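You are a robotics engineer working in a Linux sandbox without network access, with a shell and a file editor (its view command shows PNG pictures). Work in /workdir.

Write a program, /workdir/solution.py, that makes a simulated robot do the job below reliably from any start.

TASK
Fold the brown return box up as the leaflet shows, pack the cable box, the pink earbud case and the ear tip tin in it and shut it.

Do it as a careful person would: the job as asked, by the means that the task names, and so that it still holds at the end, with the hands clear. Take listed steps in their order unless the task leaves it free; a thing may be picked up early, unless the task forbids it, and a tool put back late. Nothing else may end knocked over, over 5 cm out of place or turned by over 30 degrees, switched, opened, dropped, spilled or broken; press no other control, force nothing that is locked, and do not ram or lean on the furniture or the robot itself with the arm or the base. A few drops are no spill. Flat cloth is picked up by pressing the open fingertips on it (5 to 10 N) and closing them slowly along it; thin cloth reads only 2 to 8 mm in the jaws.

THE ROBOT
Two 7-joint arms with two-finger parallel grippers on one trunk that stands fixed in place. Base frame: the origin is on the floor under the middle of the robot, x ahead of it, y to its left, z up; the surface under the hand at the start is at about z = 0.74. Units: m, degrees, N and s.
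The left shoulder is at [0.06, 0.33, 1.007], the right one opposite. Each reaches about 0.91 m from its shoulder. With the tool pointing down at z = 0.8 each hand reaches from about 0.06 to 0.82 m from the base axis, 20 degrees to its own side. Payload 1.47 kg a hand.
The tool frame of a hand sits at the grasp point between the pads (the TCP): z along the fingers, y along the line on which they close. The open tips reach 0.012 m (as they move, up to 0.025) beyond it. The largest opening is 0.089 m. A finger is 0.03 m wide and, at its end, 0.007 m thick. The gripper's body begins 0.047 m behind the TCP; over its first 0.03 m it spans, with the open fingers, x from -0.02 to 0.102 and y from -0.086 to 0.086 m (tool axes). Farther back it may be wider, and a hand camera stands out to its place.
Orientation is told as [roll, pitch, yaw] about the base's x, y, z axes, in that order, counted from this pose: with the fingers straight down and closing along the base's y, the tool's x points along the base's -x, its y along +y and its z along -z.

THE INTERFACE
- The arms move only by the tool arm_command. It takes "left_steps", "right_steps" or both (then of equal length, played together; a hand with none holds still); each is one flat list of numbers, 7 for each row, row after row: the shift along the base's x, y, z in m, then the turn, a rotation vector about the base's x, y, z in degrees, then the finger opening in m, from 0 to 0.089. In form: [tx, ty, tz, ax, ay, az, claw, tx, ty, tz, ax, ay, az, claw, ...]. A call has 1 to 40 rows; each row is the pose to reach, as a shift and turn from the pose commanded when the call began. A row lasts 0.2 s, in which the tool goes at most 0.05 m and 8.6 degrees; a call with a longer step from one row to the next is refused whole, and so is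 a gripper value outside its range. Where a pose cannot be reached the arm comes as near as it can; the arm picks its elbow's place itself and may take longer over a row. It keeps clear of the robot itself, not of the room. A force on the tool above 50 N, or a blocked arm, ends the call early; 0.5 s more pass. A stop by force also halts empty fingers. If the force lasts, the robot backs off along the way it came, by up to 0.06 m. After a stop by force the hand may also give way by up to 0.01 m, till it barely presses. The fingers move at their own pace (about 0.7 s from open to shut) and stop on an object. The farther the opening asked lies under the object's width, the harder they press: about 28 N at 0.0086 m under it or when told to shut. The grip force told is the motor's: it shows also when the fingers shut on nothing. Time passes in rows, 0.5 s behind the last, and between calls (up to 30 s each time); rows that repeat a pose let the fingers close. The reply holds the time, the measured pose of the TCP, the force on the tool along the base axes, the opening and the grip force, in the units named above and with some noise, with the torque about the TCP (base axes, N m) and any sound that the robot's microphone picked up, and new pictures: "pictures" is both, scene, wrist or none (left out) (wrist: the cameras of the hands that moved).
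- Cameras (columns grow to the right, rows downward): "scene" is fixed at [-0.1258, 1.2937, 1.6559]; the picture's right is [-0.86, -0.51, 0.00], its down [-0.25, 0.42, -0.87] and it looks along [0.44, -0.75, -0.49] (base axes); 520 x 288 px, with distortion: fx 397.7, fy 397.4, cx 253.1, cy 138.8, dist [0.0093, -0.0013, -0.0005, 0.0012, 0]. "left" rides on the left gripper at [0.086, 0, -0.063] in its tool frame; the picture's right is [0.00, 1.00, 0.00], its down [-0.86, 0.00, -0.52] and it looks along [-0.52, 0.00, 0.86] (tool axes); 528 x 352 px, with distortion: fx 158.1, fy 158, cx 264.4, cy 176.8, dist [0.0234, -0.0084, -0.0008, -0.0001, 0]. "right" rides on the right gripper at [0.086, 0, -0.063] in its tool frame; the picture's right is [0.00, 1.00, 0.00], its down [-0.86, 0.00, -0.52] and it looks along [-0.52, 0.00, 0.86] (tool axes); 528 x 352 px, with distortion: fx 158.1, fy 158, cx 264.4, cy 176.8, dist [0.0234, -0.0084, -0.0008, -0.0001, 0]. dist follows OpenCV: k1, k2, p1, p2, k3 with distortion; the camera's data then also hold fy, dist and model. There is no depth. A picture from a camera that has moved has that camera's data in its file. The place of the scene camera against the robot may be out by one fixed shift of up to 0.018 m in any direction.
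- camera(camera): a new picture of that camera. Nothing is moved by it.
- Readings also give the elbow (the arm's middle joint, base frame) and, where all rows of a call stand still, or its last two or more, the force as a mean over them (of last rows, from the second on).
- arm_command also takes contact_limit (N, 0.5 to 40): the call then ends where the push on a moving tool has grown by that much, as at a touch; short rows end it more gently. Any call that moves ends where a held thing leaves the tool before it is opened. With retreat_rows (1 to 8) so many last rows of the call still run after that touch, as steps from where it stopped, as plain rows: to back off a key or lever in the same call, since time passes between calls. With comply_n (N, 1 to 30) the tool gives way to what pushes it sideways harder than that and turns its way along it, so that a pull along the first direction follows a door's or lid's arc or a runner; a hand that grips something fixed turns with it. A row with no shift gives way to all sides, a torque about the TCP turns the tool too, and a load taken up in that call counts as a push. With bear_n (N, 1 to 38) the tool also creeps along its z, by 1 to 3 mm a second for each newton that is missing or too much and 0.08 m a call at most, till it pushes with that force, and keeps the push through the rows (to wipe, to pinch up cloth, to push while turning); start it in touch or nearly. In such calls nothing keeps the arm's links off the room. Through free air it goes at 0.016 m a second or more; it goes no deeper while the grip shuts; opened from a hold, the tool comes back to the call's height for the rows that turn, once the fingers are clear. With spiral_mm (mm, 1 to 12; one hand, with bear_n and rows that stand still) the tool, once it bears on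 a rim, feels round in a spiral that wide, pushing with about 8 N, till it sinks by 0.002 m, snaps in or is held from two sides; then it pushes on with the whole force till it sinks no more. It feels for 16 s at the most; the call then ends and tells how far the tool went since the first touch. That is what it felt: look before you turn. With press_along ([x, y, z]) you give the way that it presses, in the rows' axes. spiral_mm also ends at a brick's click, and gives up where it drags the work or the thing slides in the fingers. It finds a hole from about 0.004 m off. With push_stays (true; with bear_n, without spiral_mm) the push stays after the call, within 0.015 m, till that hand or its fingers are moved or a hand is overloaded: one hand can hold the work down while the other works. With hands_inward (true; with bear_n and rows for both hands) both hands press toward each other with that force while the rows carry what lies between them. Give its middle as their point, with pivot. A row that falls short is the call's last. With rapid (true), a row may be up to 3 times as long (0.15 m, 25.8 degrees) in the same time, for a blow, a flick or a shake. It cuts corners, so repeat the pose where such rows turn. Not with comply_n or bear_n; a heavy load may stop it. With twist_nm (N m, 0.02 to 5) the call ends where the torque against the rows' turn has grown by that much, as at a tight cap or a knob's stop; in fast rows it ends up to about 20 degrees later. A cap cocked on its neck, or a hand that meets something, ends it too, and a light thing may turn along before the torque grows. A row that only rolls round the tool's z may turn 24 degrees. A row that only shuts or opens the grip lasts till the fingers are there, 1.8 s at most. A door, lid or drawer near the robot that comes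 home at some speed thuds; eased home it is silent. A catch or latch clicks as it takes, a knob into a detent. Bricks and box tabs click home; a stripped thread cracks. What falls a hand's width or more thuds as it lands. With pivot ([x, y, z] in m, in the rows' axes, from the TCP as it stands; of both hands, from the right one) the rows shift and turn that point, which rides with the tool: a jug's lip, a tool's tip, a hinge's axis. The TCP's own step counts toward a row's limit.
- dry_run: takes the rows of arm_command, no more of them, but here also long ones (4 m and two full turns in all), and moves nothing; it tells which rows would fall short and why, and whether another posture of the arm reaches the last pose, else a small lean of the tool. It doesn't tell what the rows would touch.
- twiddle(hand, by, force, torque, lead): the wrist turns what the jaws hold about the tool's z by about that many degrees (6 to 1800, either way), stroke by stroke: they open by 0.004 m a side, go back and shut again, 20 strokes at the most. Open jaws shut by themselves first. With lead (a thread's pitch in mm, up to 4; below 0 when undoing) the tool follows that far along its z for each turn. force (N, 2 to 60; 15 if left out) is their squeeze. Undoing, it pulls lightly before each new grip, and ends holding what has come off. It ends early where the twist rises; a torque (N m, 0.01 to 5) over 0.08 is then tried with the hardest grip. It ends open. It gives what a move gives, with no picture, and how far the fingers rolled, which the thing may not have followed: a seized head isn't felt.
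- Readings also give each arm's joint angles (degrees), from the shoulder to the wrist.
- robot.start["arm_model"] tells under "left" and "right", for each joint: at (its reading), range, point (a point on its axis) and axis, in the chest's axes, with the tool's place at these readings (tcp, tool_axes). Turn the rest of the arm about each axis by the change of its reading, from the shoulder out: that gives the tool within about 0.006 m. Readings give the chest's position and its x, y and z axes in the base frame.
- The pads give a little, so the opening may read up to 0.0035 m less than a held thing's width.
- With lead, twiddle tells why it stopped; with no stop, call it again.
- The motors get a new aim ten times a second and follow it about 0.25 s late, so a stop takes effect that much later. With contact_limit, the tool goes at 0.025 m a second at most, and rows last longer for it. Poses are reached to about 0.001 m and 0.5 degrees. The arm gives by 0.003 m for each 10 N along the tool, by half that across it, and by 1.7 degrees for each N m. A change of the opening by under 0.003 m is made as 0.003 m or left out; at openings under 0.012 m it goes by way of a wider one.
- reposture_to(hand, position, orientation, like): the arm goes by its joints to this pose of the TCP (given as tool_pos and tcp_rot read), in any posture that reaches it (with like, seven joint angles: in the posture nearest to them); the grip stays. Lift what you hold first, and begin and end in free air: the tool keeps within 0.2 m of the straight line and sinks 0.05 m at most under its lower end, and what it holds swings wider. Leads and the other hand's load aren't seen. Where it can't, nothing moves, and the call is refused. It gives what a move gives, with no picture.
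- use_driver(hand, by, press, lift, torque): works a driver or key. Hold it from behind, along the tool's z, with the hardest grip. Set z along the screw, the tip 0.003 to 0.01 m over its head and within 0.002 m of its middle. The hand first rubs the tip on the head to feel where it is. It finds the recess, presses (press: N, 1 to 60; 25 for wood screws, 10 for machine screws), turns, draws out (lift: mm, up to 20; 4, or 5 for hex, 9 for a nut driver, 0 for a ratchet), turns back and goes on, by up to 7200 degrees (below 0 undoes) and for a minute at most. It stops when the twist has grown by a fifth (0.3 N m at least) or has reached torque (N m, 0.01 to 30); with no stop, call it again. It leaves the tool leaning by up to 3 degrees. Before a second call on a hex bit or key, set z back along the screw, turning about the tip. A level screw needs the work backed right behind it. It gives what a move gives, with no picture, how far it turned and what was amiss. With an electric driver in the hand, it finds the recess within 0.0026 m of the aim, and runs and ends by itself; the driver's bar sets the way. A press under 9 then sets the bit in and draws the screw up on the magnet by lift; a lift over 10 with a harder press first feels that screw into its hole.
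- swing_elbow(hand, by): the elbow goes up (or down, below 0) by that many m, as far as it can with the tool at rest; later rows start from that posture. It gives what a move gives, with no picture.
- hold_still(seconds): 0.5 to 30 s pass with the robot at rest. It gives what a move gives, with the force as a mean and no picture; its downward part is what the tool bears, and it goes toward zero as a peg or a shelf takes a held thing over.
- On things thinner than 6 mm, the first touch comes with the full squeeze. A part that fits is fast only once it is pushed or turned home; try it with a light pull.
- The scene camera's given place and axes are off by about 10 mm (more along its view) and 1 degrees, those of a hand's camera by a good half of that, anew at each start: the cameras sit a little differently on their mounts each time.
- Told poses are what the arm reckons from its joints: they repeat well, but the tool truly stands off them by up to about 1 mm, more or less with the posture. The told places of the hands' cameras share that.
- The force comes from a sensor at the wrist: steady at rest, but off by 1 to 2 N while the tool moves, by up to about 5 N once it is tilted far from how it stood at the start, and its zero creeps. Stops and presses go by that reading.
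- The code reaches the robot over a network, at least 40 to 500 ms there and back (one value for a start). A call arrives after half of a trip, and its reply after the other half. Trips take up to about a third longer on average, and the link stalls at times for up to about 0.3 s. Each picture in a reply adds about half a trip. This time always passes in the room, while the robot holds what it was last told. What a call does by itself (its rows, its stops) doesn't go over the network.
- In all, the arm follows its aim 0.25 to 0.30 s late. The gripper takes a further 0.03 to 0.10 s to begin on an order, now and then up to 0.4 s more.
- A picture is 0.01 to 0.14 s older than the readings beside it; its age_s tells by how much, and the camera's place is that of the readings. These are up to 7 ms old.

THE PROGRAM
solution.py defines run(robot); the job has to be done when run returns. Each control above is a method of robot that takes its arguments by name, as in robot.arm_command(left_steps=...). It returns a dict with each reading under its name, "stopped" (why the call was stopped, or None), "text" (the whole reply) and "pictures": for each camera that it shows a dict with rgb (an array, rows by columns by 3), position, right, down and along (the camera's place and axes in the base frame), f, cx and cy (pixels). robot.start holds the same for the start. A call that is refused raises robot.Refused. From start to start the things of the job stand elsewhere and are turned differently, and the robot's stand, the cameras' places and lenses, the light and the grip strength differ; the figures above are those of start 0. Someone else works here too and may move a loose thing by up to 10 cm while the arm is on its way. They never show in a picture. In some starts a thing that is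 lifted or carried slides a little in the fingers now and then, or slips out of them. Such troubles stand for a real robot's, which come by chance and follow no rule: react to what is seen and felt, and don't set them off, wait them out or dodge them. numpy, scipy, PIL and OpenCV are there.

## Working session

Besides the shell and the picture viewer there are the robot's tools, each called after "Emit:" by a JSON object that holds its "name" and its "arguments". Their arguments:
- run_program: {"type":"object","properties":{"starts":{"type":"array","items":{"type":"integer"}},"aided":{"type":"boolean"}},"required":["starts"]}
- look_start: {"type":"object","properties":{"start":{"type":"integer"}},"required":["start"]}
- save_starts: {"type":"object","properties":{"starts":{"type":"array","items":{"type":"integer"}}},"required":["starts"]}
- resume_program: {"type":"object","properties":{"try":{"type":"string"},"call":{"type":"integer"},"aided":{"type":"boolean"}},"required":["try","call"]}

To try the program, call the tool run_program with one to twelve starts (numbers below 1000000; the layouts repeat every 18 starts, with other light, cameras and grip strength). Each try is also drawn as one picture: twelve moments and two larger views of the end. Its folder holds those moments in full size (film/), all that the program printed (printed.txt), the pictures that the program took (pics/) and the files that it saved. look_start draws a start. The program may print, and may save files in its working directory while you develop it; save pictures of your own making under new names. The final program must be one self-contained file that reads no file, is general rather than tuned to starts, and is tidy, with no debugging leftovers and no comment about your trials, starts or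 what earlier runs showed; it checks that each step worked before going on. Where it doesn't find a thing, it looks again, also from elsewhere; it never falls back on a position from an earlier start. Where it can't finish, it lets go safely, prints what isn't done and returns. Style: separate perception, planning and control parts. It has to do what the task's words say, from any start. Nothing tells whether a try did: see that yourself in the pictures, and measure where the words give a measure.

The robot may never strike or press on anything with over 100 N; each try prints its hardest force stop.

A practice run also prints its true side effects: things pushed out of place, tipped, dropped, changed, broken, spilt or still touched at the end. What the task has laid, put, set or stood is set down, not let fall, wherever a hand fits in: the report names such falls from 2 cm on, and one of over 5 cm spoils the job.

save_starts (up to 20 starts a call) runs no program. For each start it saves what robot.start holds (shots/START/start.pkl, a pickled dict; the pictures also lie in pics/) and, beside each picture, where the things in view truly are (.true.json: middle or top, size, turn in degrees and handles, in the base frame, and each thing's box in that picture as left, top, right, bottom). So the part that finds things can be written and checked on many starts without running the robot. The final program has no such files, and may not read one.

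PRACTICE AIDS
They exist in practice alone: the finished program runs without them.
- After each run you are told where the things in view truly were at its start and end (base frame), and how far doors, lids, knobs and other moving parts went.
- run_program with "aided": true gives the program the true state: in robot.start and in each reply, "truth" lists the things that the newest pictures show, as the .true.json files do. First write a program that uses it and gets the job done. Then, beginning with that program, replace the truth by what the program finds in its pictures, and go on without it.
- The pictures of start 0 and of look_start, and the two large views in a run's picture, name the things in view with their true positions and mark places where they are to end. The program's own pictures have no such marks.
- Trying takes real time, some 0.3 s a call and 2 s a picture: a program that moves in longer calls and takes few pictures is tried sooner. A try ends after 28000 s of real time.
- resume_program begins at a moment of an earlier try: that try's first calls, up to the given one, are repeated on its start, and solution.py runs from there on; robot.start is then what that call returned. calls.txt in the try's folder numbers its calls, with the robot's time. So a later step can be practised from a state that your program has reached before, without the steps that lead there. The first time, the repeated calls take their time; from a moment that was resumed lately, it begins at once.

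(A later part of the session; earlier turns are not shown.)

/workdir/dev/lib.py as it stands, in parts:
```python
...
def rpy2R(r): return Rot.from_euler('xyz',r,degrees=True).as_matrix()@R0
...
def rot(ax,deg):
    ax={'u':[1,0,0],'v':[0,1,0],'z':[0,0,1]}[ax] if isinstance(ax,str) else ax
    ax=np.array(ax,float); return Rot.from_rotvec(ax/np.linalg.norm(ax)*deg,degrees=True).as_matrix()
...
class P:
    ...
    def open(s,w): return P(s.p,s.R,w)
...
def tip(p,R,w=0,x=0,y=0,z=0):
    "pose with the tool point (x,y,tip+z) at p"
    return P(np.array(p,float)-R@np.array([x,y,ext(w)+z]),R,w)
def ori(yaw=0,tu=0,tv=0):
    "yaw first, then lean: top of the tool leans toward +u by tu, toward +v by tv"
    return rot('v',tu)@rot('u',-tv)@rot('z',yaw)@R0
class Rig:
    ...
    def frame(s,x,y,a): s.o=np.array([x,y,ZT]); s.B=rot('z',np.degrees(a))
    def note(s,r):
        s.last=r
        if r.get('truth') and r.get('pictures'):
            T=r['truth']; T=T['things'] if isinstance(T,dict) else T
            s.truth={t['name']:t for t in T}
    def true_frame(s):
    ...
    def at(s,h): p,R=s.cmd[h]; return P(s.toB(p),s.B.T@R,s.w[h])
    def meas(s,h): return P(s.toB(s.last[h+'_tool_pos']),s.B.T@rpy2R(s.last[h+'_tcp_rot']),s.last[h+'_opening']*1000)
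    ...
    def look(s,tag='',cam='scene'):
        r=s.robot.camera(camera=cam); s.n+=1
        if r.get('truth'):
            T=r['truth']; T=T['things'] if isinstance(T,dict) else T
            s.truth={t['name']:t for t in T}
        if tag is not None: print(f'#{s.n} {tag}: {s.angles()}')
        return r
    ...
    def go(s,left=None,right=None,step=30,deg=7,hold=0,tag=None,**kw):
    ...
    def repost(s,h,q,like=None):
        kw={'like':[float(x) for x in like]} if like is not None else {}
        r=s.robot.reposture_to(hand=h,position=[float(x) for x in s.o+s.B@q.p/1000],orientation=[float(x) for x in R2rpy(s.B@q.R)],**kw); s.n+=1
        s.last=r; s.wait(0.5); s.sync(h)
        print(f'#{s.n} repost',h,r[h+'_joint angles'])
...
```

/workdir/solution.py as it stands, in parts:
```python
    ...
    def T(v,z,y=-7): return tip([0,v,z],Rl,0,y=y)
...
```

View /workdir/runs/012_start6/film.png

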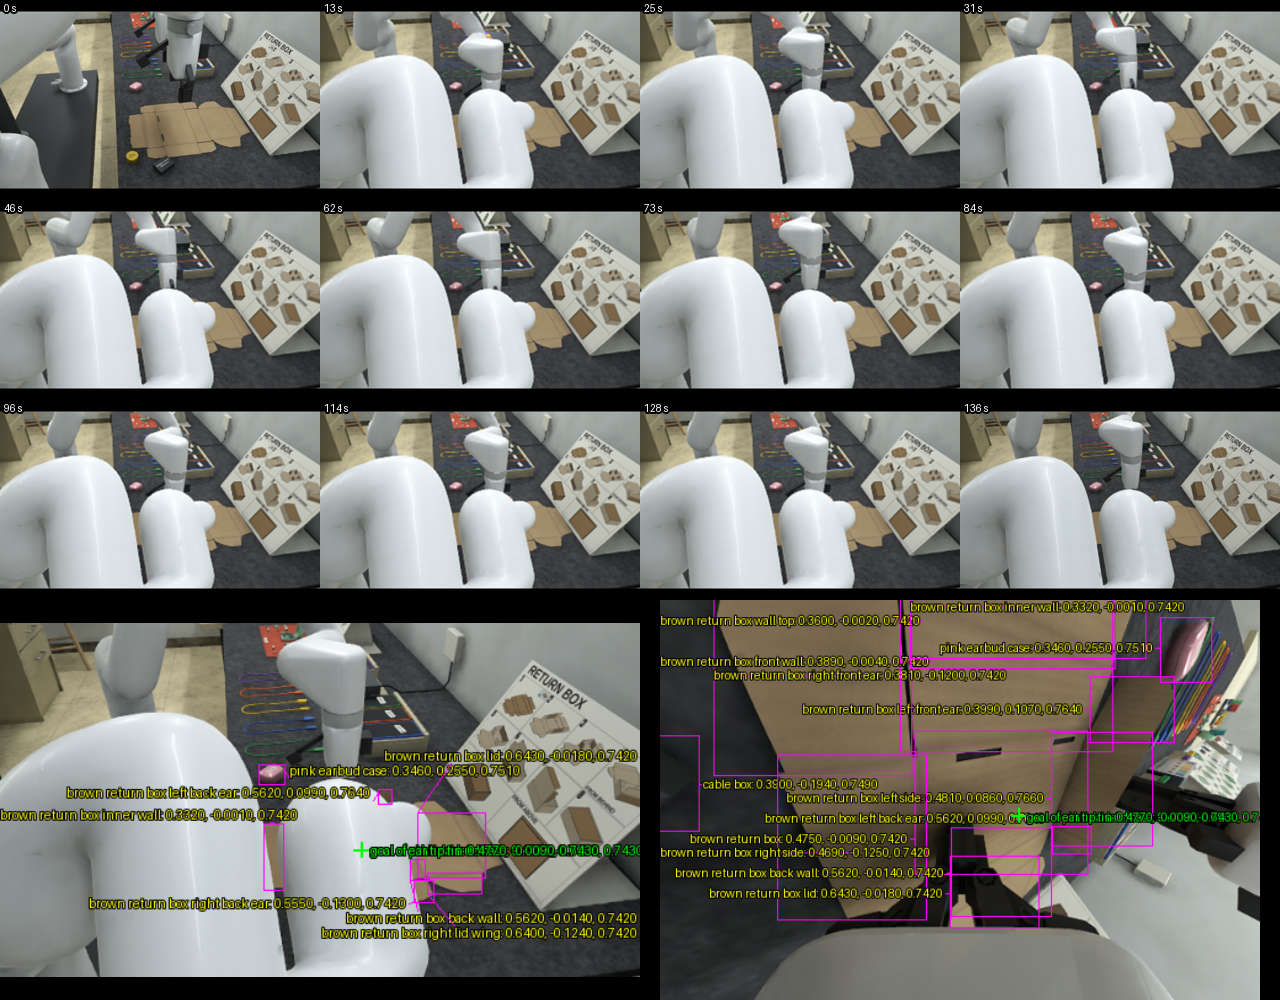

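```bash
cd /workdir
cat > dev/kin.py <<'E'
import numpy as np, pickle
from scipy.spatial.transform import Rotation as Rot
def skew(a): return np.array([[0,-a[2],a[1]],[a[2],0,-a[0]],[-a[1],a[0],0]])
def logR(R):
    v=np.array([R[2,1]-R[1,2],R[0,2]-R[2,0],R[1,0]-R[0,1]])/2; s=np.linalg.norm(v); c=(np.trace(R)-1)/2
    if s<1e-6: return v if c>0 else Rot.from_matrix(R).as_rotvec()
    return v/s*np.arctan2(s,c)
class Arm:
    def __init__(s,m,chest=(0,0,1.007)):
        s.q0=np.radians(m['at']); s.lim=np.radians(m['range']); s.pt=np.array(m['point'])+chest
        s.ax=np.array(m['axis']); s.ax/=np.linalg.norm(s.ax,axis=1)[:,None]
        s.tcp=np.array(m['tcp'])+chest; s.Rt=Rot.from_matrix(np.array(m['tool_axes']).T).as_matrix()
        s.K=[skew(a) for a in s.ax]; s.K2=[k@k for k in s.K]
    def fk(s,q):
        R=np.eye(3); t=np.zeros(3); P=np.empty((7,3)); A=np.empty((7,3)); d=q-s.q0
        for i in range(7):
            P[i]=R@s.pt[i]+t; A[i]=R@s.ax[i]
            R=R@(np.eye(3)+np.sin(d[i])*s.K[i]+(1-np.cos(d[i]))*s.K2[i]); t=P[i]-R@s.pt[i]
        return R@s.tcp+t,R@s.Rt,P,A
    def ik(s,p,R,q,pull=None,it=60,gain=0.15):
        q=q.copy()
        for k in range(it):
            pp,RR,P,A=s.fk(q); e=np.r_[p-pp,0.3*logR(R@RR.T)]
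            J=np.vstack([np.cross(A,pp-P).T,0.3*A.T]); Ji=J.T@np.linalg.inv(J@J.T+1e-5*np.eye(6))
            dq=Ji@e
            if pull is not None and k<it-6: dq+=(np.eye(7)-Ji@J)@(gain*pull(q,P,A))
            elif np.linalg.norm(e)<1e-5: break
            q=np.clip(q+dq*min(1,0.35/max(np.abs(dq).max(),1e-9)),s.lim[:,0],s.lim[:,1])
        pp,RR,P,A=s.fk(q)
        return q,np.linalg.norm(np.r_[p-pp,0.3*logR(R@RR.T)])
    def margin(s,q): return np.degrees(np.minimum(q-s.lim[:,0],s.lim[:,1]-q).min())
def arms(start=0):
    d=pickle.load(open(f'/workdir/shots/{start}/start.pkl','rb'))
    return {h:Arm(d['arm_model'][h]) for h in ('left','right')}
if __name__=='__main__':
    A=arms()
    for s in range(0,18):
        d=pickle.load(open(f'/workdir/shots/{s}/start.pkl','rb'))
        print(s,[(np.round((A[h].fk(np.radians(d[h+'_joint angles']))[0]-d[h+'_tool_pos'])*1000).tolist(),np.round(d[h+'_joint angles']).astype(int).tolist()) for h in A])
    print(np.round(A['left'].fk(np.zeros(7))[2],3),np.round(A['left'].fk(np.zeros(7))[3],2),np.round(A['right'].fk(np.zeros(7))[3],2),A['left'].fk(np.zeros(7))[1].round(2))
E
python3 dev/kin.py
```

```text
0 [([0.0, 0.0, 0.0], [38, -23, -16, 127, -6, 75, -156]), ([-1.0, 0.0, -0.0], [-67, 29, 99, 116, -31, 72, -137])]
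1 [([-0.0, -1.0, -0.0], [106, -31, -77, 116, -31, 74, -139]), ([0.0, -0.0, 0.0], [-70, 27, 89, 107, -28, 74, -152])]
2 [([0.0, 0.0, -0.0], [40, -14, -14, 119, -4, 75, -153]), ([0.0, -0.0, 0.0], [81, -32, -47, 122, -23, 82, -138])]
3 [([-0.0, -0.0, -0.0], [40, -8, 1, 107, 0, 81, -139]), ([0.0, 0.0, 0.0], [-60, -19, 45, 120, 14, 74, 160])]
4 [([0.0, -0.0, 0.0], [40, 18, 6, 90, -2, 72, -133]), ([-0.0, -0.0, -0.0], [-51, -48, 21, 152, 16, 75, 139])]
5 [([0.0, -0.0, 0.0], [26, 7, 14, 100, -2, 72, -140]), ([-0.0, 0.0, 0.0], [-65, -40, 44, 122, 26, 90, 151])]
6 [([0.0, -1.0, 0.0], [26, -6, 3, 120, 0, 65, -151]), ([0.0, -0.0, 0.0], [82, -25, -50, 122, -19, 76, -140])]
7 [([-0.0, 0.0, 0.0], [39, -15, -14, 126, -4, 69, -154]), ([-0.0, 0.0, -0.0], [81, -29, -50, 126, -23, 76, -139])]
8 [([-0.0, -0.0, 1.0], [-25, 31, 52, 84, -25, 76, -152]), ([-0.0, -0.0, -0.0], [109, -38, -87, 99, -38, 85, -152])]
9 [([0.0, 0.0, -0.0], [29, 4, 7, 108, 0, 69, -144]), ([-0.0, -1.0, -0.0], [-65, -37, 43, 120, 24, 89, 151])]
10 [([-0.0, -0.0, -0.0], [11, -1, 6, 117, 0, 64, -163]), ([-0.0, 0.0, -0.0], [76, -39, -42, 121, -26, 90, -139])]
11 [([-0.0, -1.0, 0.0], [20, 18, 20, 92, -6, 71, -139]), ([-0.0, -0.0, 0.0], [-76, -23, 50, 123, 18, 73, 146])]
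12 [([-0.0, -1.0, 0.0], [40, -12, -1, 113, 0, 79, -141]), ([-0.0, -1.0, -0.0], [76, -39, -43, 121, -25, 90, -139])]
13 [([-0.0, -1.0, 0.0], [5, 6, 25, 108, -3, 66, -150]), ([-0.0, -0.0, -0.0], [93, -44, -55, 116, -35, 92, -134])]
14 [([-0.0, -0.0, -0.0], [61, -25, -23, 121, -10, 83, -138]), ([0.0, -0.0, 0.0], [79, -33, -48, 126, -24, 78, -138])]
15 [([0.0, 0.0, -0.0], [39, -14, -14, 123, -3, 70, -153]), ([-0.0, -0.0, 0.0], [83, -18, -51, 120, -15, 72, -142])]
16 [([-0.0, -0.0, 0.0], [40, -7, 1, 106, 0, 81, -138]), ([-0.0, 0.0, -0.0], [-87, -60, 59, 132, 48, 90, 132])]
17 [([0.0, 0.0, 0.0], [6, 20, 31, 87, -10, 76, -141]), ([-0.0, -0.0, 1.0], [-57, -31, 41, 125, 20, 80, 156])]
[[ 0.06   0.33   1.007]
 [ 0.06   0.33   1.007]
 [ 0.06   0.33   1.3  ]
 [ 0.113  0.33   1.3  ]
 [ 0.035  0.33   1.642]
 [ 0.035  0.33   1.642]
 [-0.041  0.33   1.739]] [[ 0.  0. -1.]
 [ 0.  1.  0.]
 [ 0. -0. -1.]
 [-0.  1.  0.]
 [ 0.  0. -1.]
 [ 0.  1.  0.]
 [-0.  0. -1.]] [[ 0.  0.  1.]
 [-0.  1.  0.]
 [ 0.  0.  1.]
 [-0.  1. -0.]
 [ 0.  0.  1.]
 [-0.  1.  0.]
 [ 0.  0.  1.]] [[-1. -0.  0.]
 [ 0. -1. -0.]
 [ 0. -0.  1.]]
```

```bash
cd /workdir; cat >> dev/lib.py <<'E'
import kin
def best_q(arm,hand,p,R,n=14,seed=0):
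    rng=np.random.default_rng(seed); best=None; sg=1 if hand=='left' else -1
    mid=arm.lim.mean(1); half=(arm.lim[:,1]-arm.lim[:,0])/2
    def pull(q,P,A):
        x=(q-mid)/half; g=-x**5*2
        want=np.array([0,0.5*sg,1.0])
        g[:3]+=2.0*np.cross(A[:3],P[3]-P[:3])@want
        return g
    for i in range(n):
        q=np.radians([20,10,10,100,0,70,0])+rng.normal(size=7)*[.7,.3,.7,.2,.7,.3,1.6]
        q,e=arm.ik(p,R,np.clip(q,arm.lim[:,0],arm.lim[:,1]),pull)
        if e>1e-3: continue
        el=arm.fk(q)[2][3]; sc=min(arm.margin(q),30)/30+ (el[2]+0.5*sg*el[1])*3-0.002*abs(np.degrees(q[[0,2,4]])).sum()
        if best is None or sc>best[0]: best=(sc,q)
    return None if best is None else best[1]
ARMS=kin.arms()
def auto(s,h,q):
    j=best_q(ARMS[h],h,s.o+s.B@q.p/1000,s.B@q.R)
    s.repost(h,q,np.degrees(j))
    s.go(**{h:q},hold=1)
Rig.auto=auto
def shot(s,name,cam):
    import pickle
    r=s.look(None,cam); pickle.dump((r['pictures'][cam],{k:v for k,v in s.last.items() if k not in('pictures','text')},s.truth),open(name+'.pkl','wb'))
Rig.shot=shot
E
cat > solution.py <<'E'
import sys; sys.path.insert(0,'/workdir/dev')
from lib import *
def run(robot):
    g=Rig(robot); g.frame(*g.true_frame())
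    g.go(left=tip([0,150,250],ori(0),89))
    for i,(u,v,z) in enumerate(((-130,0,90),(-120,-90,60),(10,-60,70),(170,-60,70),(-60,-50,25))):
        g.go(right=tip([u,v,z],ori(0,10,0),89),hold=3); g.shot(f'blank{i}','right')
    g.go(right=tip([0,-150,200],ori(0),89))
    g.auto('right',tip([70,-120,200],ori(0,0,-70),89))
    for yaw in (0,90,270):
        for w in (89,0):
            g.go(left=[tip([-30,20,130],ori(y),w) for y in ([yaw-135,yaw] if yaw==270 and w==89 else [yaw])],hold=4); g.shot(f'grip{yaw}_{w}','right')
    g.go(left=[tip([-30,-70,175],ori(270),89)],hold=4); g.shot('grip_near','right')
    g.go(right=tip([0,-250,250],ori(0,0,-70),89))
    g.go(left=[tip([0,150,200],ori(y),0) for y in (135,0)])
    # support function of the hand on the bare table
    for w,ang in ((0,[(0,0),(0,20),(0,40),(0,50),(0,60),(0,70),(30,0),(50,0),(65,0),(-25,0),(-35,0),(-45,0)]),(89,[(0,0),(0,20),(0,40),(0,50),(0,60),(0,70)])):
        for tu,tv in ang:
            R=ori(90 if tu else 0,0,tv+abs(tu)) if tu>=0 else ori(270,0,-tu)
            f=lambda z: tip([20,185,z],R,w,y=w/2)
            h=45 if max(abs(tu),tv)>=60 or tu<=-45 else 25
            if tu in (30,-25) or (w==89 and tv==0):
                g.go(left=g.at('left')+[0,0,80]); g.auto('left',f(120))
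            g.go(left=f(h),hold=1)
            g.go(left=f(-5),step=2,contact_limit=2)
            print(w,tu,tv,round((g.meas('left').p-f(0).p)[2],1))
            g.go(left=f(50))
E
```

```text
(no output)
```

Emit:
{"name": "run_program", "arguments": {"starts": [6], "aided": true}}

```text
start 6: the program ran to its end; ended at 210 s after 99 calls; force stops 0; side effects: none; picture: runs/013_start6/film.png
truly, at the start (base frame, m): brown return box middle [0.467, -0.02, 0.741], turned -91.0 degrees; cable box middle [0.39, -0.194, 0.749], turned -149.0 degrees; brown return box inside top [0.468, -0.02, 0.743], turned -91.0 degrees; pink earbud case middle [0.346, 0.255, 0.751], turned -137.0 degrees; ear tip tin middle [0.297, -0.146, 0.748], turned 17.0 degrees; brown return box left side middle [0.468, 0.096, 0.741], turned to 0.0 degrees (shut 90.0, open 0.0); brown return box left front ear middle [0.381, 0.097, 0.741], turned to -0.0 degrees (shut 90.0, open 0.0); brown return box left back ear middle [0.555, 0.095, 0.741], turned to 0.0 degrees (shut 90.0, open 0.0); brown return box front wall middle [0.38, -0.019, 0.741], turned to -0.0 degrees (shut 90.0, open 0.0); brown return box right side middle [0.465, -0.137, 0.741], turned to 0.0 degrees (shut 90.0, open 0.0); brown return box right front ear middle [0.378, -0.136, 0.741], turned to -0.0 degrees (shut 90.0, open 0.0); brown return box wall top middle [0.352, -0.019, 0.741], turned to -0.0 degrees (shut 90.0, open 0.0); brown return box back wall middle [0.554, -0.021, 0.741], turned to -0.0 degrees (shut 90.0, open 0.0); brown return box inner wall middle [0.324, -0.018, 0.741], turned to -0.0 degrees (shut 90.0, open 0.0); brown return box left lid wing middle [0.639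, 0.083, 0.741], turned to 0.0 degrees (shut 90.0, open 0.0); brown return box right back ear middle [0.551, -0.138, 0.741], turned to 0.0 degrees (shut 90.0, open 0.0)
truly, at the end (base frame, m): brown return box middle [0.467, -0.02, 0.741], turned -91.0 degrees; cable box middle [0.39, -0.194, 0.749], turned -149.0 degrees; brown return box inside top [0.468, -0.02, 0.743], turned -91.0 degrees; pink earbud case middle [0.346, 0.255, 0.751], turned -137.0 degrees; ear tip tin middle [0.297, -0.146, 0.748], turned 17.0 degrees; brown return box left side middle [0.468, 0.096, 0.742], turned to 0.0 degrees (shut 90.0, open 0.0); brown return box left back ear middle [0.555, 0.095, 0.742], turned to 0.0 degrees (shut 90.0, open 0.0); brown return box left front ear middle [0.381, 0.097, 0.742], turned to -0.0 degrees (shut 90.0, open 0.0); brown return box left lid wing middle [0.639, 0.083, 0.741], turned to 0.0 degrees (shut 90.0, open 0.0); brown return box back wall middle [0.554, -0.021, 0.741], turned to 0.0 degrees (shut 90.0, open 0.0); green narrow plug middle [0.479, 0.358, 0.744], turned -90.0 degrees; brown return box front wall middle [0.38, -0.019, 0.741], turned to -0.0 degrees (shut 90.0, open 0.0); brown return box wall top middle [0.352, -0.019, 0.741], turned to -0.0 degrees (shut 90.0, open 0.0); brown return box lid middle [0.635, -0.023, 0.741], turned to -0.0 degrees (shut 90.0, open 0.0); repaired phone middle [0.651, 0.352, 0.783], turned -90.0 degrees; brown return box inner wall middle [0.324, -0.018, 0.741], turned to -0.0 degrees (shut 90.0, open 0.0)
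truly, parts that move: brown return box left side turns from 90 (shut) to 0 (open) degrees: 0 at the start, 0 to 0 on the way, 0 at the end; brown return box left front ear turns from 90 (shut) to 0 (open) degrees: -0 at the start, -0 to -0 on the way, -0 at the end; brown return box left back ear turns from 90 (shut) to 0 (open) degrees: 0 at the start, 0 to 0 on the way, 0 at the end; brown return box front wall turns from 90 (shut) to 0 (open) degrees: -0 at the start, -0 to -0 on the way, -0 at the end; brown return box right side turns from 90 (shut) to 0 (open) degrees: 0 at the start, 0 to 0 on the way, 0 at the end; brown return box right front ear turns from 90 (shut) to 0 (open) degrees: -0 at the start, -0 to -0 on the way, -0 at the end; brown return box wall top turns from 90 (shut) to 0 (open) degrees: -0 at the start, -0 to -0 on the way, -0 at the end; brown return box back wall turns from 90 (shut) to 0 (open) degrees: -0 at the start, -0 to -0 on the way, 0 at the end
#14 repost right [-13.5, 15.7, 9.5, 121.1, 71.4, 76.1, 135.0]
0 0 0 0.1
0 0 20 1.9
0 0 40 3.2
0 0 50 4.7
0 0 60 12.6
0 0 70 26.4
#54 repost left [-2.4, 3.0, 10.7, 132.3, 40.8, 48.4, -111.0]
0 30 0 7.7
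0 50 0 12.0
0 65 0 14.1
#67 repost left [3.3, 2.2, 7.4, 132.3, 34.6, 46.4, 75.5]
0 -25 0 6.7
0 -35 0 9.0
0 -45 0 11.1
#80 repost left [-21.5, 12.7, 49.3, 123.2, -12.7, 49.3, -145.4]
89 0 0 3.6
89 0 20 2.1
89 0 40 4.0
89 0 50 5.7
89 0 60 7.6
89 0 70 11.7
```

```bash
cd /workdir; cat > dev/vis.py <<'E'
import numpy as np, cv2
def proj(pic,P):
    Rm=np.array([pic['right'],pic['down'],pic['along']]); q=(P-np.array(pic['position']))@Rm.T
    x=q[...,0]/q[...,2]; y=q[...,1]/q[...,2]; k1,k2,p1,p2,k3=pic['dist']; r2=x*x+y*y
    f=1+k1*r2+k2*r2*r2+k3*r2**3
    xd=x*f+2*p1*x*y+p2*(r2+2*x*x); yd=y*f+p1*(r2+2*y*y)+2*p2*x*y
    return np.stack([pic['f']*xd+pic['cx'],pic['fy']*yd+pic['cy']],-1)
def plane(pic,o,a,b,ra,rb,sc,grid=20,gain=1.0):
    A,B=np.meshgrid(np.arange(ra[0],ra[1],1/sc),np.arange(rb[0],rb[1],1/sc))
    P=np.array(o)+(A[...,None]*a+B[...,None]*b)/1000
    m=proj(pic,P).astype(np.float32)
    im=cv2.remap(pic['rgb'],m[...,0],m[...,1],cv2.INTER_CUBIC)[...,::-1].copy()
    im=(255*(im/255.)**gain).astype(np.uint8)
    if grid:
      ov=im.copy()
      for x in range(int(np.ceil(ra[0]/grid))*grid,ra[1],grid):
        c=int((x-ra[0])*sc); cv2.line(ov,(c,0),(c,9999),(0,255,0),1); cv2.putText(im,str(x),(c+1,10),0,0.33,(0,0,255),1)
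      for y in range(int(np.ceil(rb[0]/grid))*grid,rb[1],grid):
        c=int((y-rb[0])*sc); cv2.line(ov,(0,c),(9999,c),(0,255,0),1); cv2.putText(im,str(y),(0,c-1),0,0.33,(0,0,255),1)
      im=cv2.addWeighted(im,0.75,ov,0.25,0)
    return im
E
python3 - <<'E'
import sys; sys.path.insert(0,'/workdir/dev')
from lib import *; from vis import *; import pickle
ims=[]
for n in ('grip0_89','grip90_89','grip90_0','grip270_89'):
    pic,rd,_=pickle.load(open(f'/workdir/runs/013_start6/{n}.pkl','rb'))
    R=rpy2R(rd['left_tcp_rot']); a=R[:,0] if n.startswith('grip0') else R[:,1]
    ims.append(plane(pic,rd['left_tool_pos'],a,R[:,2],(-130,130),(-190,40),2.6,gain=0.6))
cv2.imwrite('/workdir/v/grip.png',np.vstack([np.hstack(ims[:2]),np.hstack(ims[2:])]))
E
```

```text
(no output)
```

View /workdir/v/grip.png

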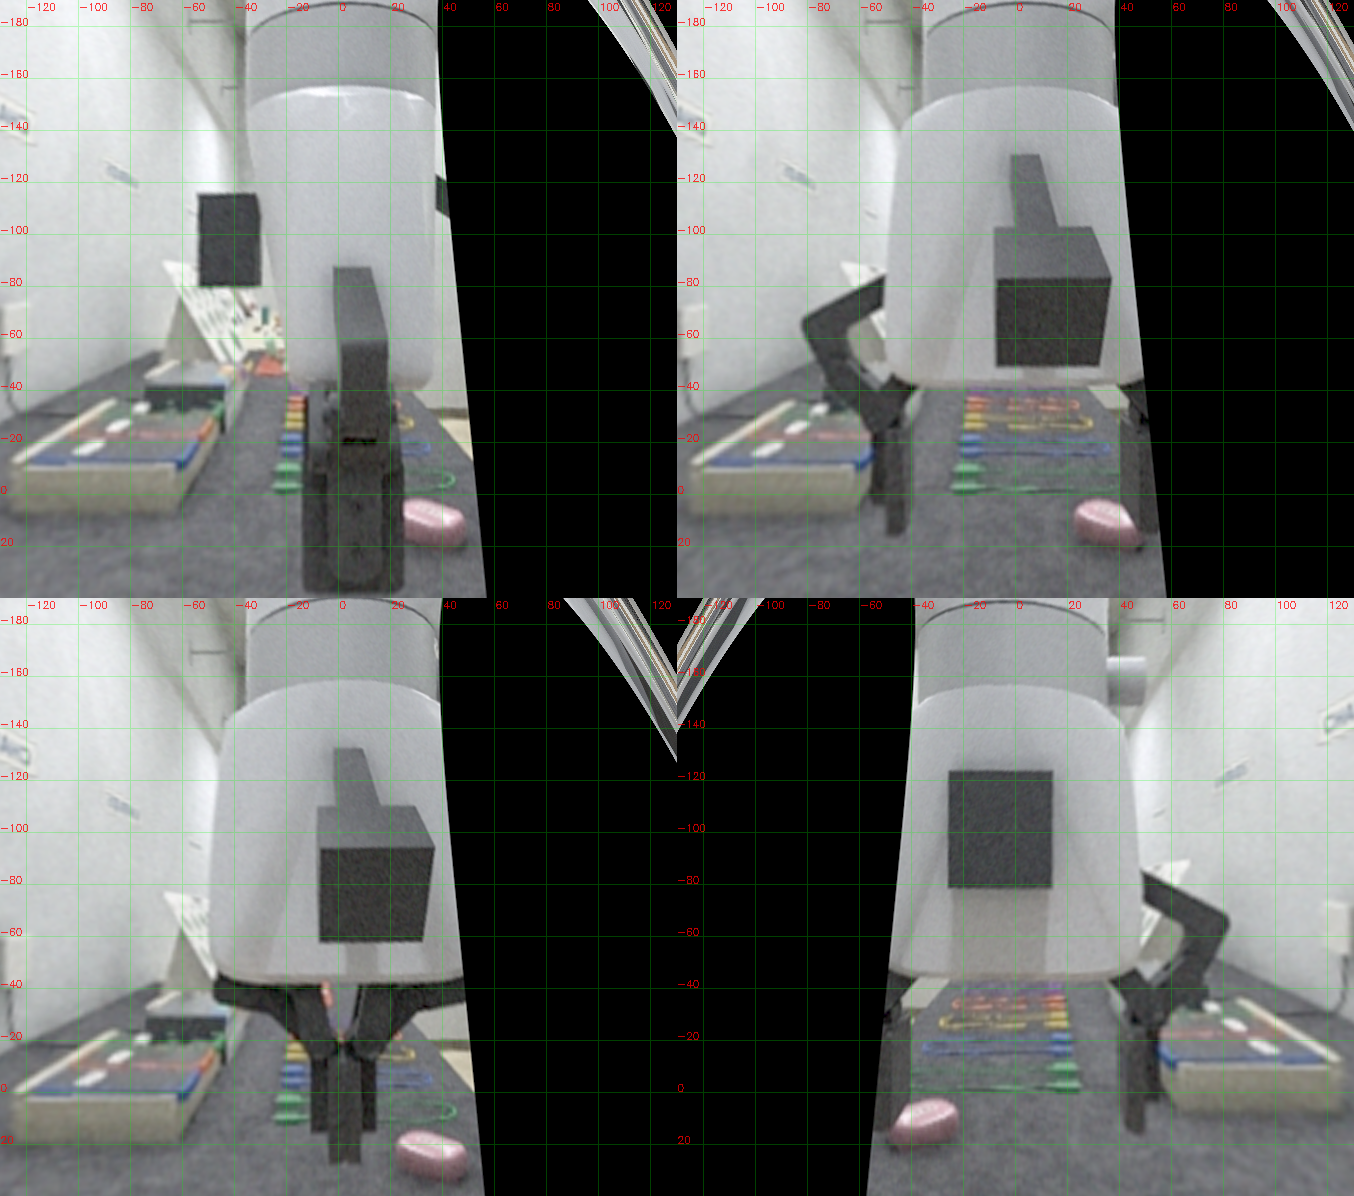

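```bash
cd /workdir; python3 - <<'E'
import sys; sys.path.insert(0,'/workdir/dev')
from lib import *; from vis import *; import pickle
x,y,a=json.load(open('dev/poses.json'))['6']; B=rot('z',np.degrees(a))
ims=[]
for n,ru,rv in (('blank1',(-180,-30),(-150,10)),('blank3',(100,275),(-150,10))):
    pic,rd,_=pickle.load(open(f'/workdir/runs/013_start6/{n}.pkl','rb'))
    ims.append(plane(pic,[x,y,0.743],B[:,0],B[:,1],ru,rv,4.8,grid=10,gain=0.7))
cv2.imwrite('/workdir/v/grip.png',np.hstack(ims))
E
```

```text
(no output)
```

View /workdir/v/grip.png

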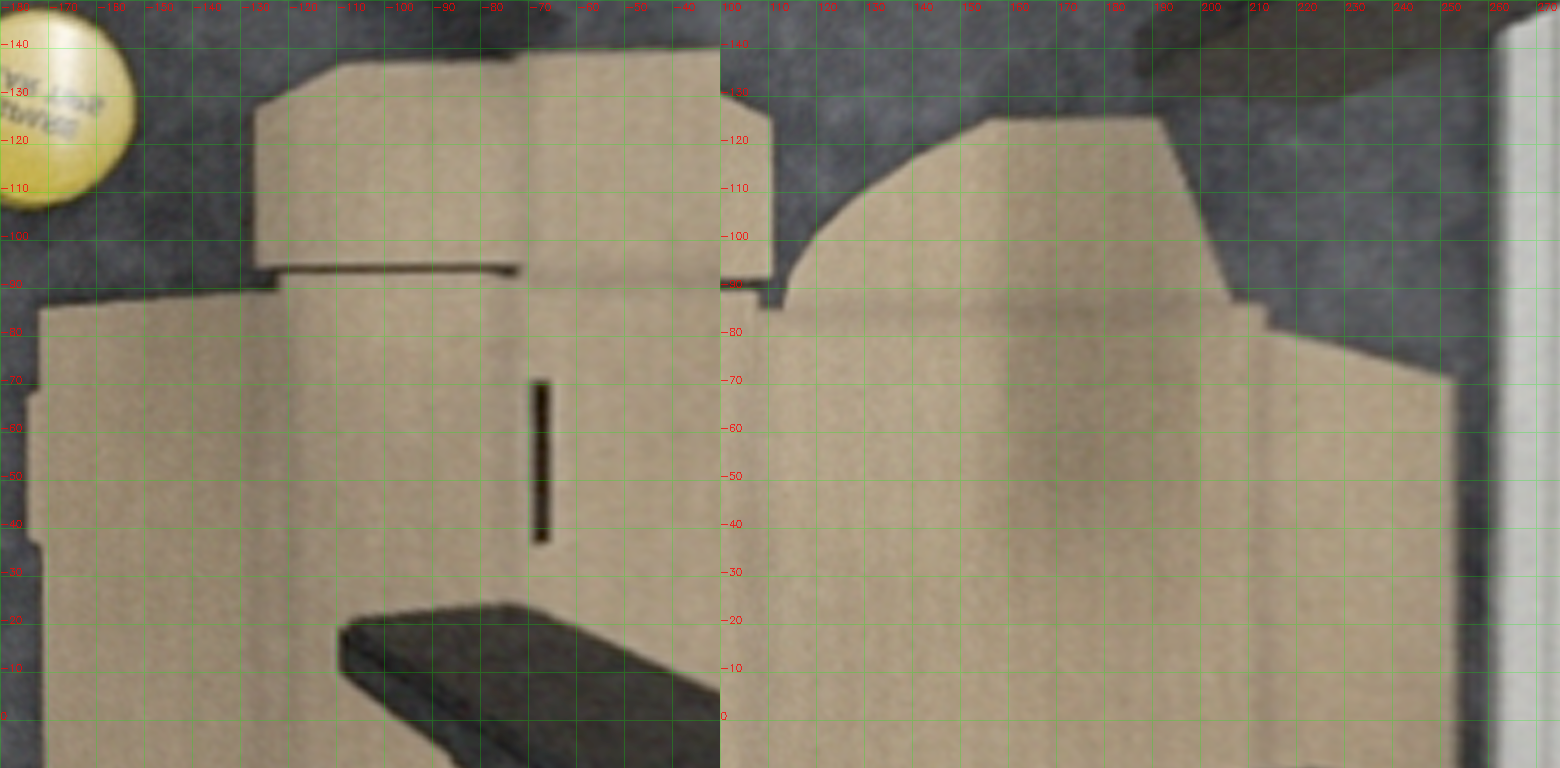

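```bash
cd /workdir; cat > dev/outline_fit.py <<'E'
import sys; sys.path.insert(0,'/workdir/dev')
from lib import *; from vis import *; import pickle
from scipy.optimize import least_squares
from scipy.ndimage import map_coordinates, gaussian_filter1d
x,y,a=json.load(open('/workdir/dev/poses.json'))['6']; B=rot('z',np.degrees(a)); O=np.array([x,y,0.74])
pics=[pickle.load(open(f'/workdir/runs/013_start6/blank{i}.pkl','rb'))[0] for i in range(5)]+[pickle.load(open('/workdir/shots/6/start.pkl','rb'))['pictures']['right']]
half=np.array([(-165,0),(-165,35),(-167.5,37),(-167.5,66),(-165,68),(-165,85),(-118,89),(-111.5,89),(-111.5,94),(-116.7,94),(-116.7,128),(-98,139),(-58.3,139),(-58.3,141.7),(58.3,141.7),(58.3,139),(95,139),(114,128),(114,94),(111.6,92),(111.6,87),(116,87),(118,96),(124,104),(133,112),(146,120),(162,128),(201,128),(217,87),(224.6,87),(224.6,83),(265.8,72),(265.8,0)],float)
def cam(pic,c):
    Rm=np.array([pic['right'],pic['down'],pic['along']]); q=dict(pic)
    q['position']=np.array(pic['position'])+Rm.T@c[:3]/1000
    q['right'],q['down'],q['along']=Rot.from_rotvec(c[3:],degrees=True).as_matrix()@Rm
    return q
def samples(h):
    S=[]
    for sg in (1,-1):
        for i in range(len(h)-1):
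            L=np.linalg.norm(half[i+1]-half[i])
            if L<8: continue
            for t in np.arange(2.5,L-2,2.5)/L: S.append((sg,i,t))
    return np.array(S)
S=samples(half); I=S[:,1].astype(int)
def pts(h,pic):
    p=h[I]+(h[I+1]-h[I])*S[:,2:3]; d=h[I+1]-h[I]; n=np.c_[-d[:,1],d[:,0]]/np.linalg.norm(d,axis=1)[:,None]
    m=np.c_[np.ones(len(S)),S[:,0]]; p=p*m; n=n*m
    P=O+np.c_[p,np.full(len(p),3.)]@B.T/1000; N=np.c_[n,0*n[:,0]]@B.T
    vis=((pic['position']-P)*N).sum(1)>0
    P[vis,2]-=0.0025
    T=np.cross(N,[0,0,1]); uv=proj(pic,P); t=proj(pic,P+T*1e-3)-uv; nn=np.c_[t[:,1],-t[:,0]]; nn/=np.linalg.norm(nn,axis=1)[:,None]
    nn*=np.sign(((proj(pic,P+N*1e-3)-uv)*nn).sum(1))[:,None]
    dep=(P-pic['position'])@pic['along']; r=np.linalg.norm(P-pic['position'],axis=1)
    return uv,nn,dep/r>0.45
def measure(pic,uv,nn,ok,rng):
    im=pic['rgb'].astype(float); ch=im[...,0]-0.5*im[...,2]
    ts=np.arange(-rng-2,rng+2.01,0.25); q=uv[:,None]+ts[None,:,None]*nn[:,None]
    pr=map_coordinates(ch,[q[...,1],q[...,0]],order=1,cval=np.nan); g=-gaussian_filter1d(pr,3,axis=1,order=1)
    lum=map_coordinates(im.mean(2),[q[...,1],q[...,0]],order=1,cval=0)
    ok=ok&np.isfinite(g).all(1)&(lum[:,-6:].mean(1)>0.3*lum[:,:6].mean(1)); g=np.nan_to_num(g); g[:,:8]=0; g[:,-8:]=0; k=g.argmax(1)
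    ok&=g.max(1)>2.5
    return uv+ts[k][:,None]*nn,ok
c=np.zeros(6); h=half.copy()
for it,rng in enumerate((14,10,6,4,3,3,2,2)):
    M=[]
    for p in pics:
        q=cam(p,c); uv,nn,ok=pts(h,q); m,ok=measure(q,uv,nn,ok,rng); M.append((m,nn,ok))
    free=it>=3
    def res(z):
        hh=z[6:].reshape(-1,2) if free else h
        r=[((pts(hh,cam(p,z[:6]))[0]-m)*nn).sum(1)[ok] for p,(m,nn,ok) in zip(pics,M)]
        pri=[(hh-half).ravel()*0.1,(hh[[0,-1],1])*10,np.array([hh[10,0]+116.7,hh[-1,0]-265.8,hh[17,0]-114.1])*5] if free else []
        return np.concatenate(r+pri+[z[:3]/10,z[3:6]])
    z=least_squares(res,np.r_[c,h.ravel()] if free else c,loss='cauchy',f_scale=max(0.4,rng/5)); c=z.x[:6]
    if free: h=z.x[6:].reshape(-1,2)
    print(it,c.round(2),np.median(abs(z.fun)).round(2),len(z.fun))
print(h.round(1).tolist())
ims=[]
for i,ru,rv in ((1,(-175,-25),(-150,10)),(3,(100,275),(-150,10))):
    ims.append(plane(cam(pics[i],c),[x,y,0.743],B[:,0],B[:,1],ru,rv,4.8,grid=10,gain=0.7))
cv2.imwrite('/workdir/v/grip.png',np.hstack(ims))
E
python3 dev/outline_fit.py
```

```text
0 [-1.69  7.21 -6.8   0.12 -0.48  0.34] 0.47 1457
1 [-1.39  7.38 -7.03  0.13 -0.42  0.36] 0.41 1559
2 [-1.36  7.47 -7.04  0.11 -0.41  0.37] 0.47 1558
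3 [-1.37  5.67 -8.27  0.18 -0.37  0.37] 0.17 1648
4 [-1.38  5.67 -8.24  0.19 -0.38  0.37] 0.22 1619
5 [-1.4   5.65 -8.26  0.18 -0.38  0.36] 0.23 1638
6 [-1.41  5.66 -8.26  0.19 -0.38  0.36] 0.23 1607
7 [-1.45  5.61 -8.3   0.18 -0.39  0.36] 0.22 1623
[[-167.1, -0.0], [-167.2, 35.0], [-170.2, 37.0], [-170.1, 66.0], [-167.2, 68.0], [-167.2, 86.0], [-118.1, 88.6], [-111.5, 89.0], [-111.5, 94.0], [-118.6, 94.0], [-118.7, 129.6], [-99.0, 139.7], [-58.3, 139.8], [-52.2, 141.7], [35.8, 141.9], [58.2, 139.5], [95.1, 139.7], [114.9, 129.8], [115.0, 94.0], [111.6, 92.0], [111.6, 87.0], [117.2, 86.8], [118.6, 94.8], [124.7, 103.8], [133.6, 112.0], [146.4, 120.5], [163.8, 129.3], [201.0, 129.4], [217.5, 87.2], [224.6, 87.0], [224.5, 82.5], [265.5, 71.3], [265.8, 0.0]]
```

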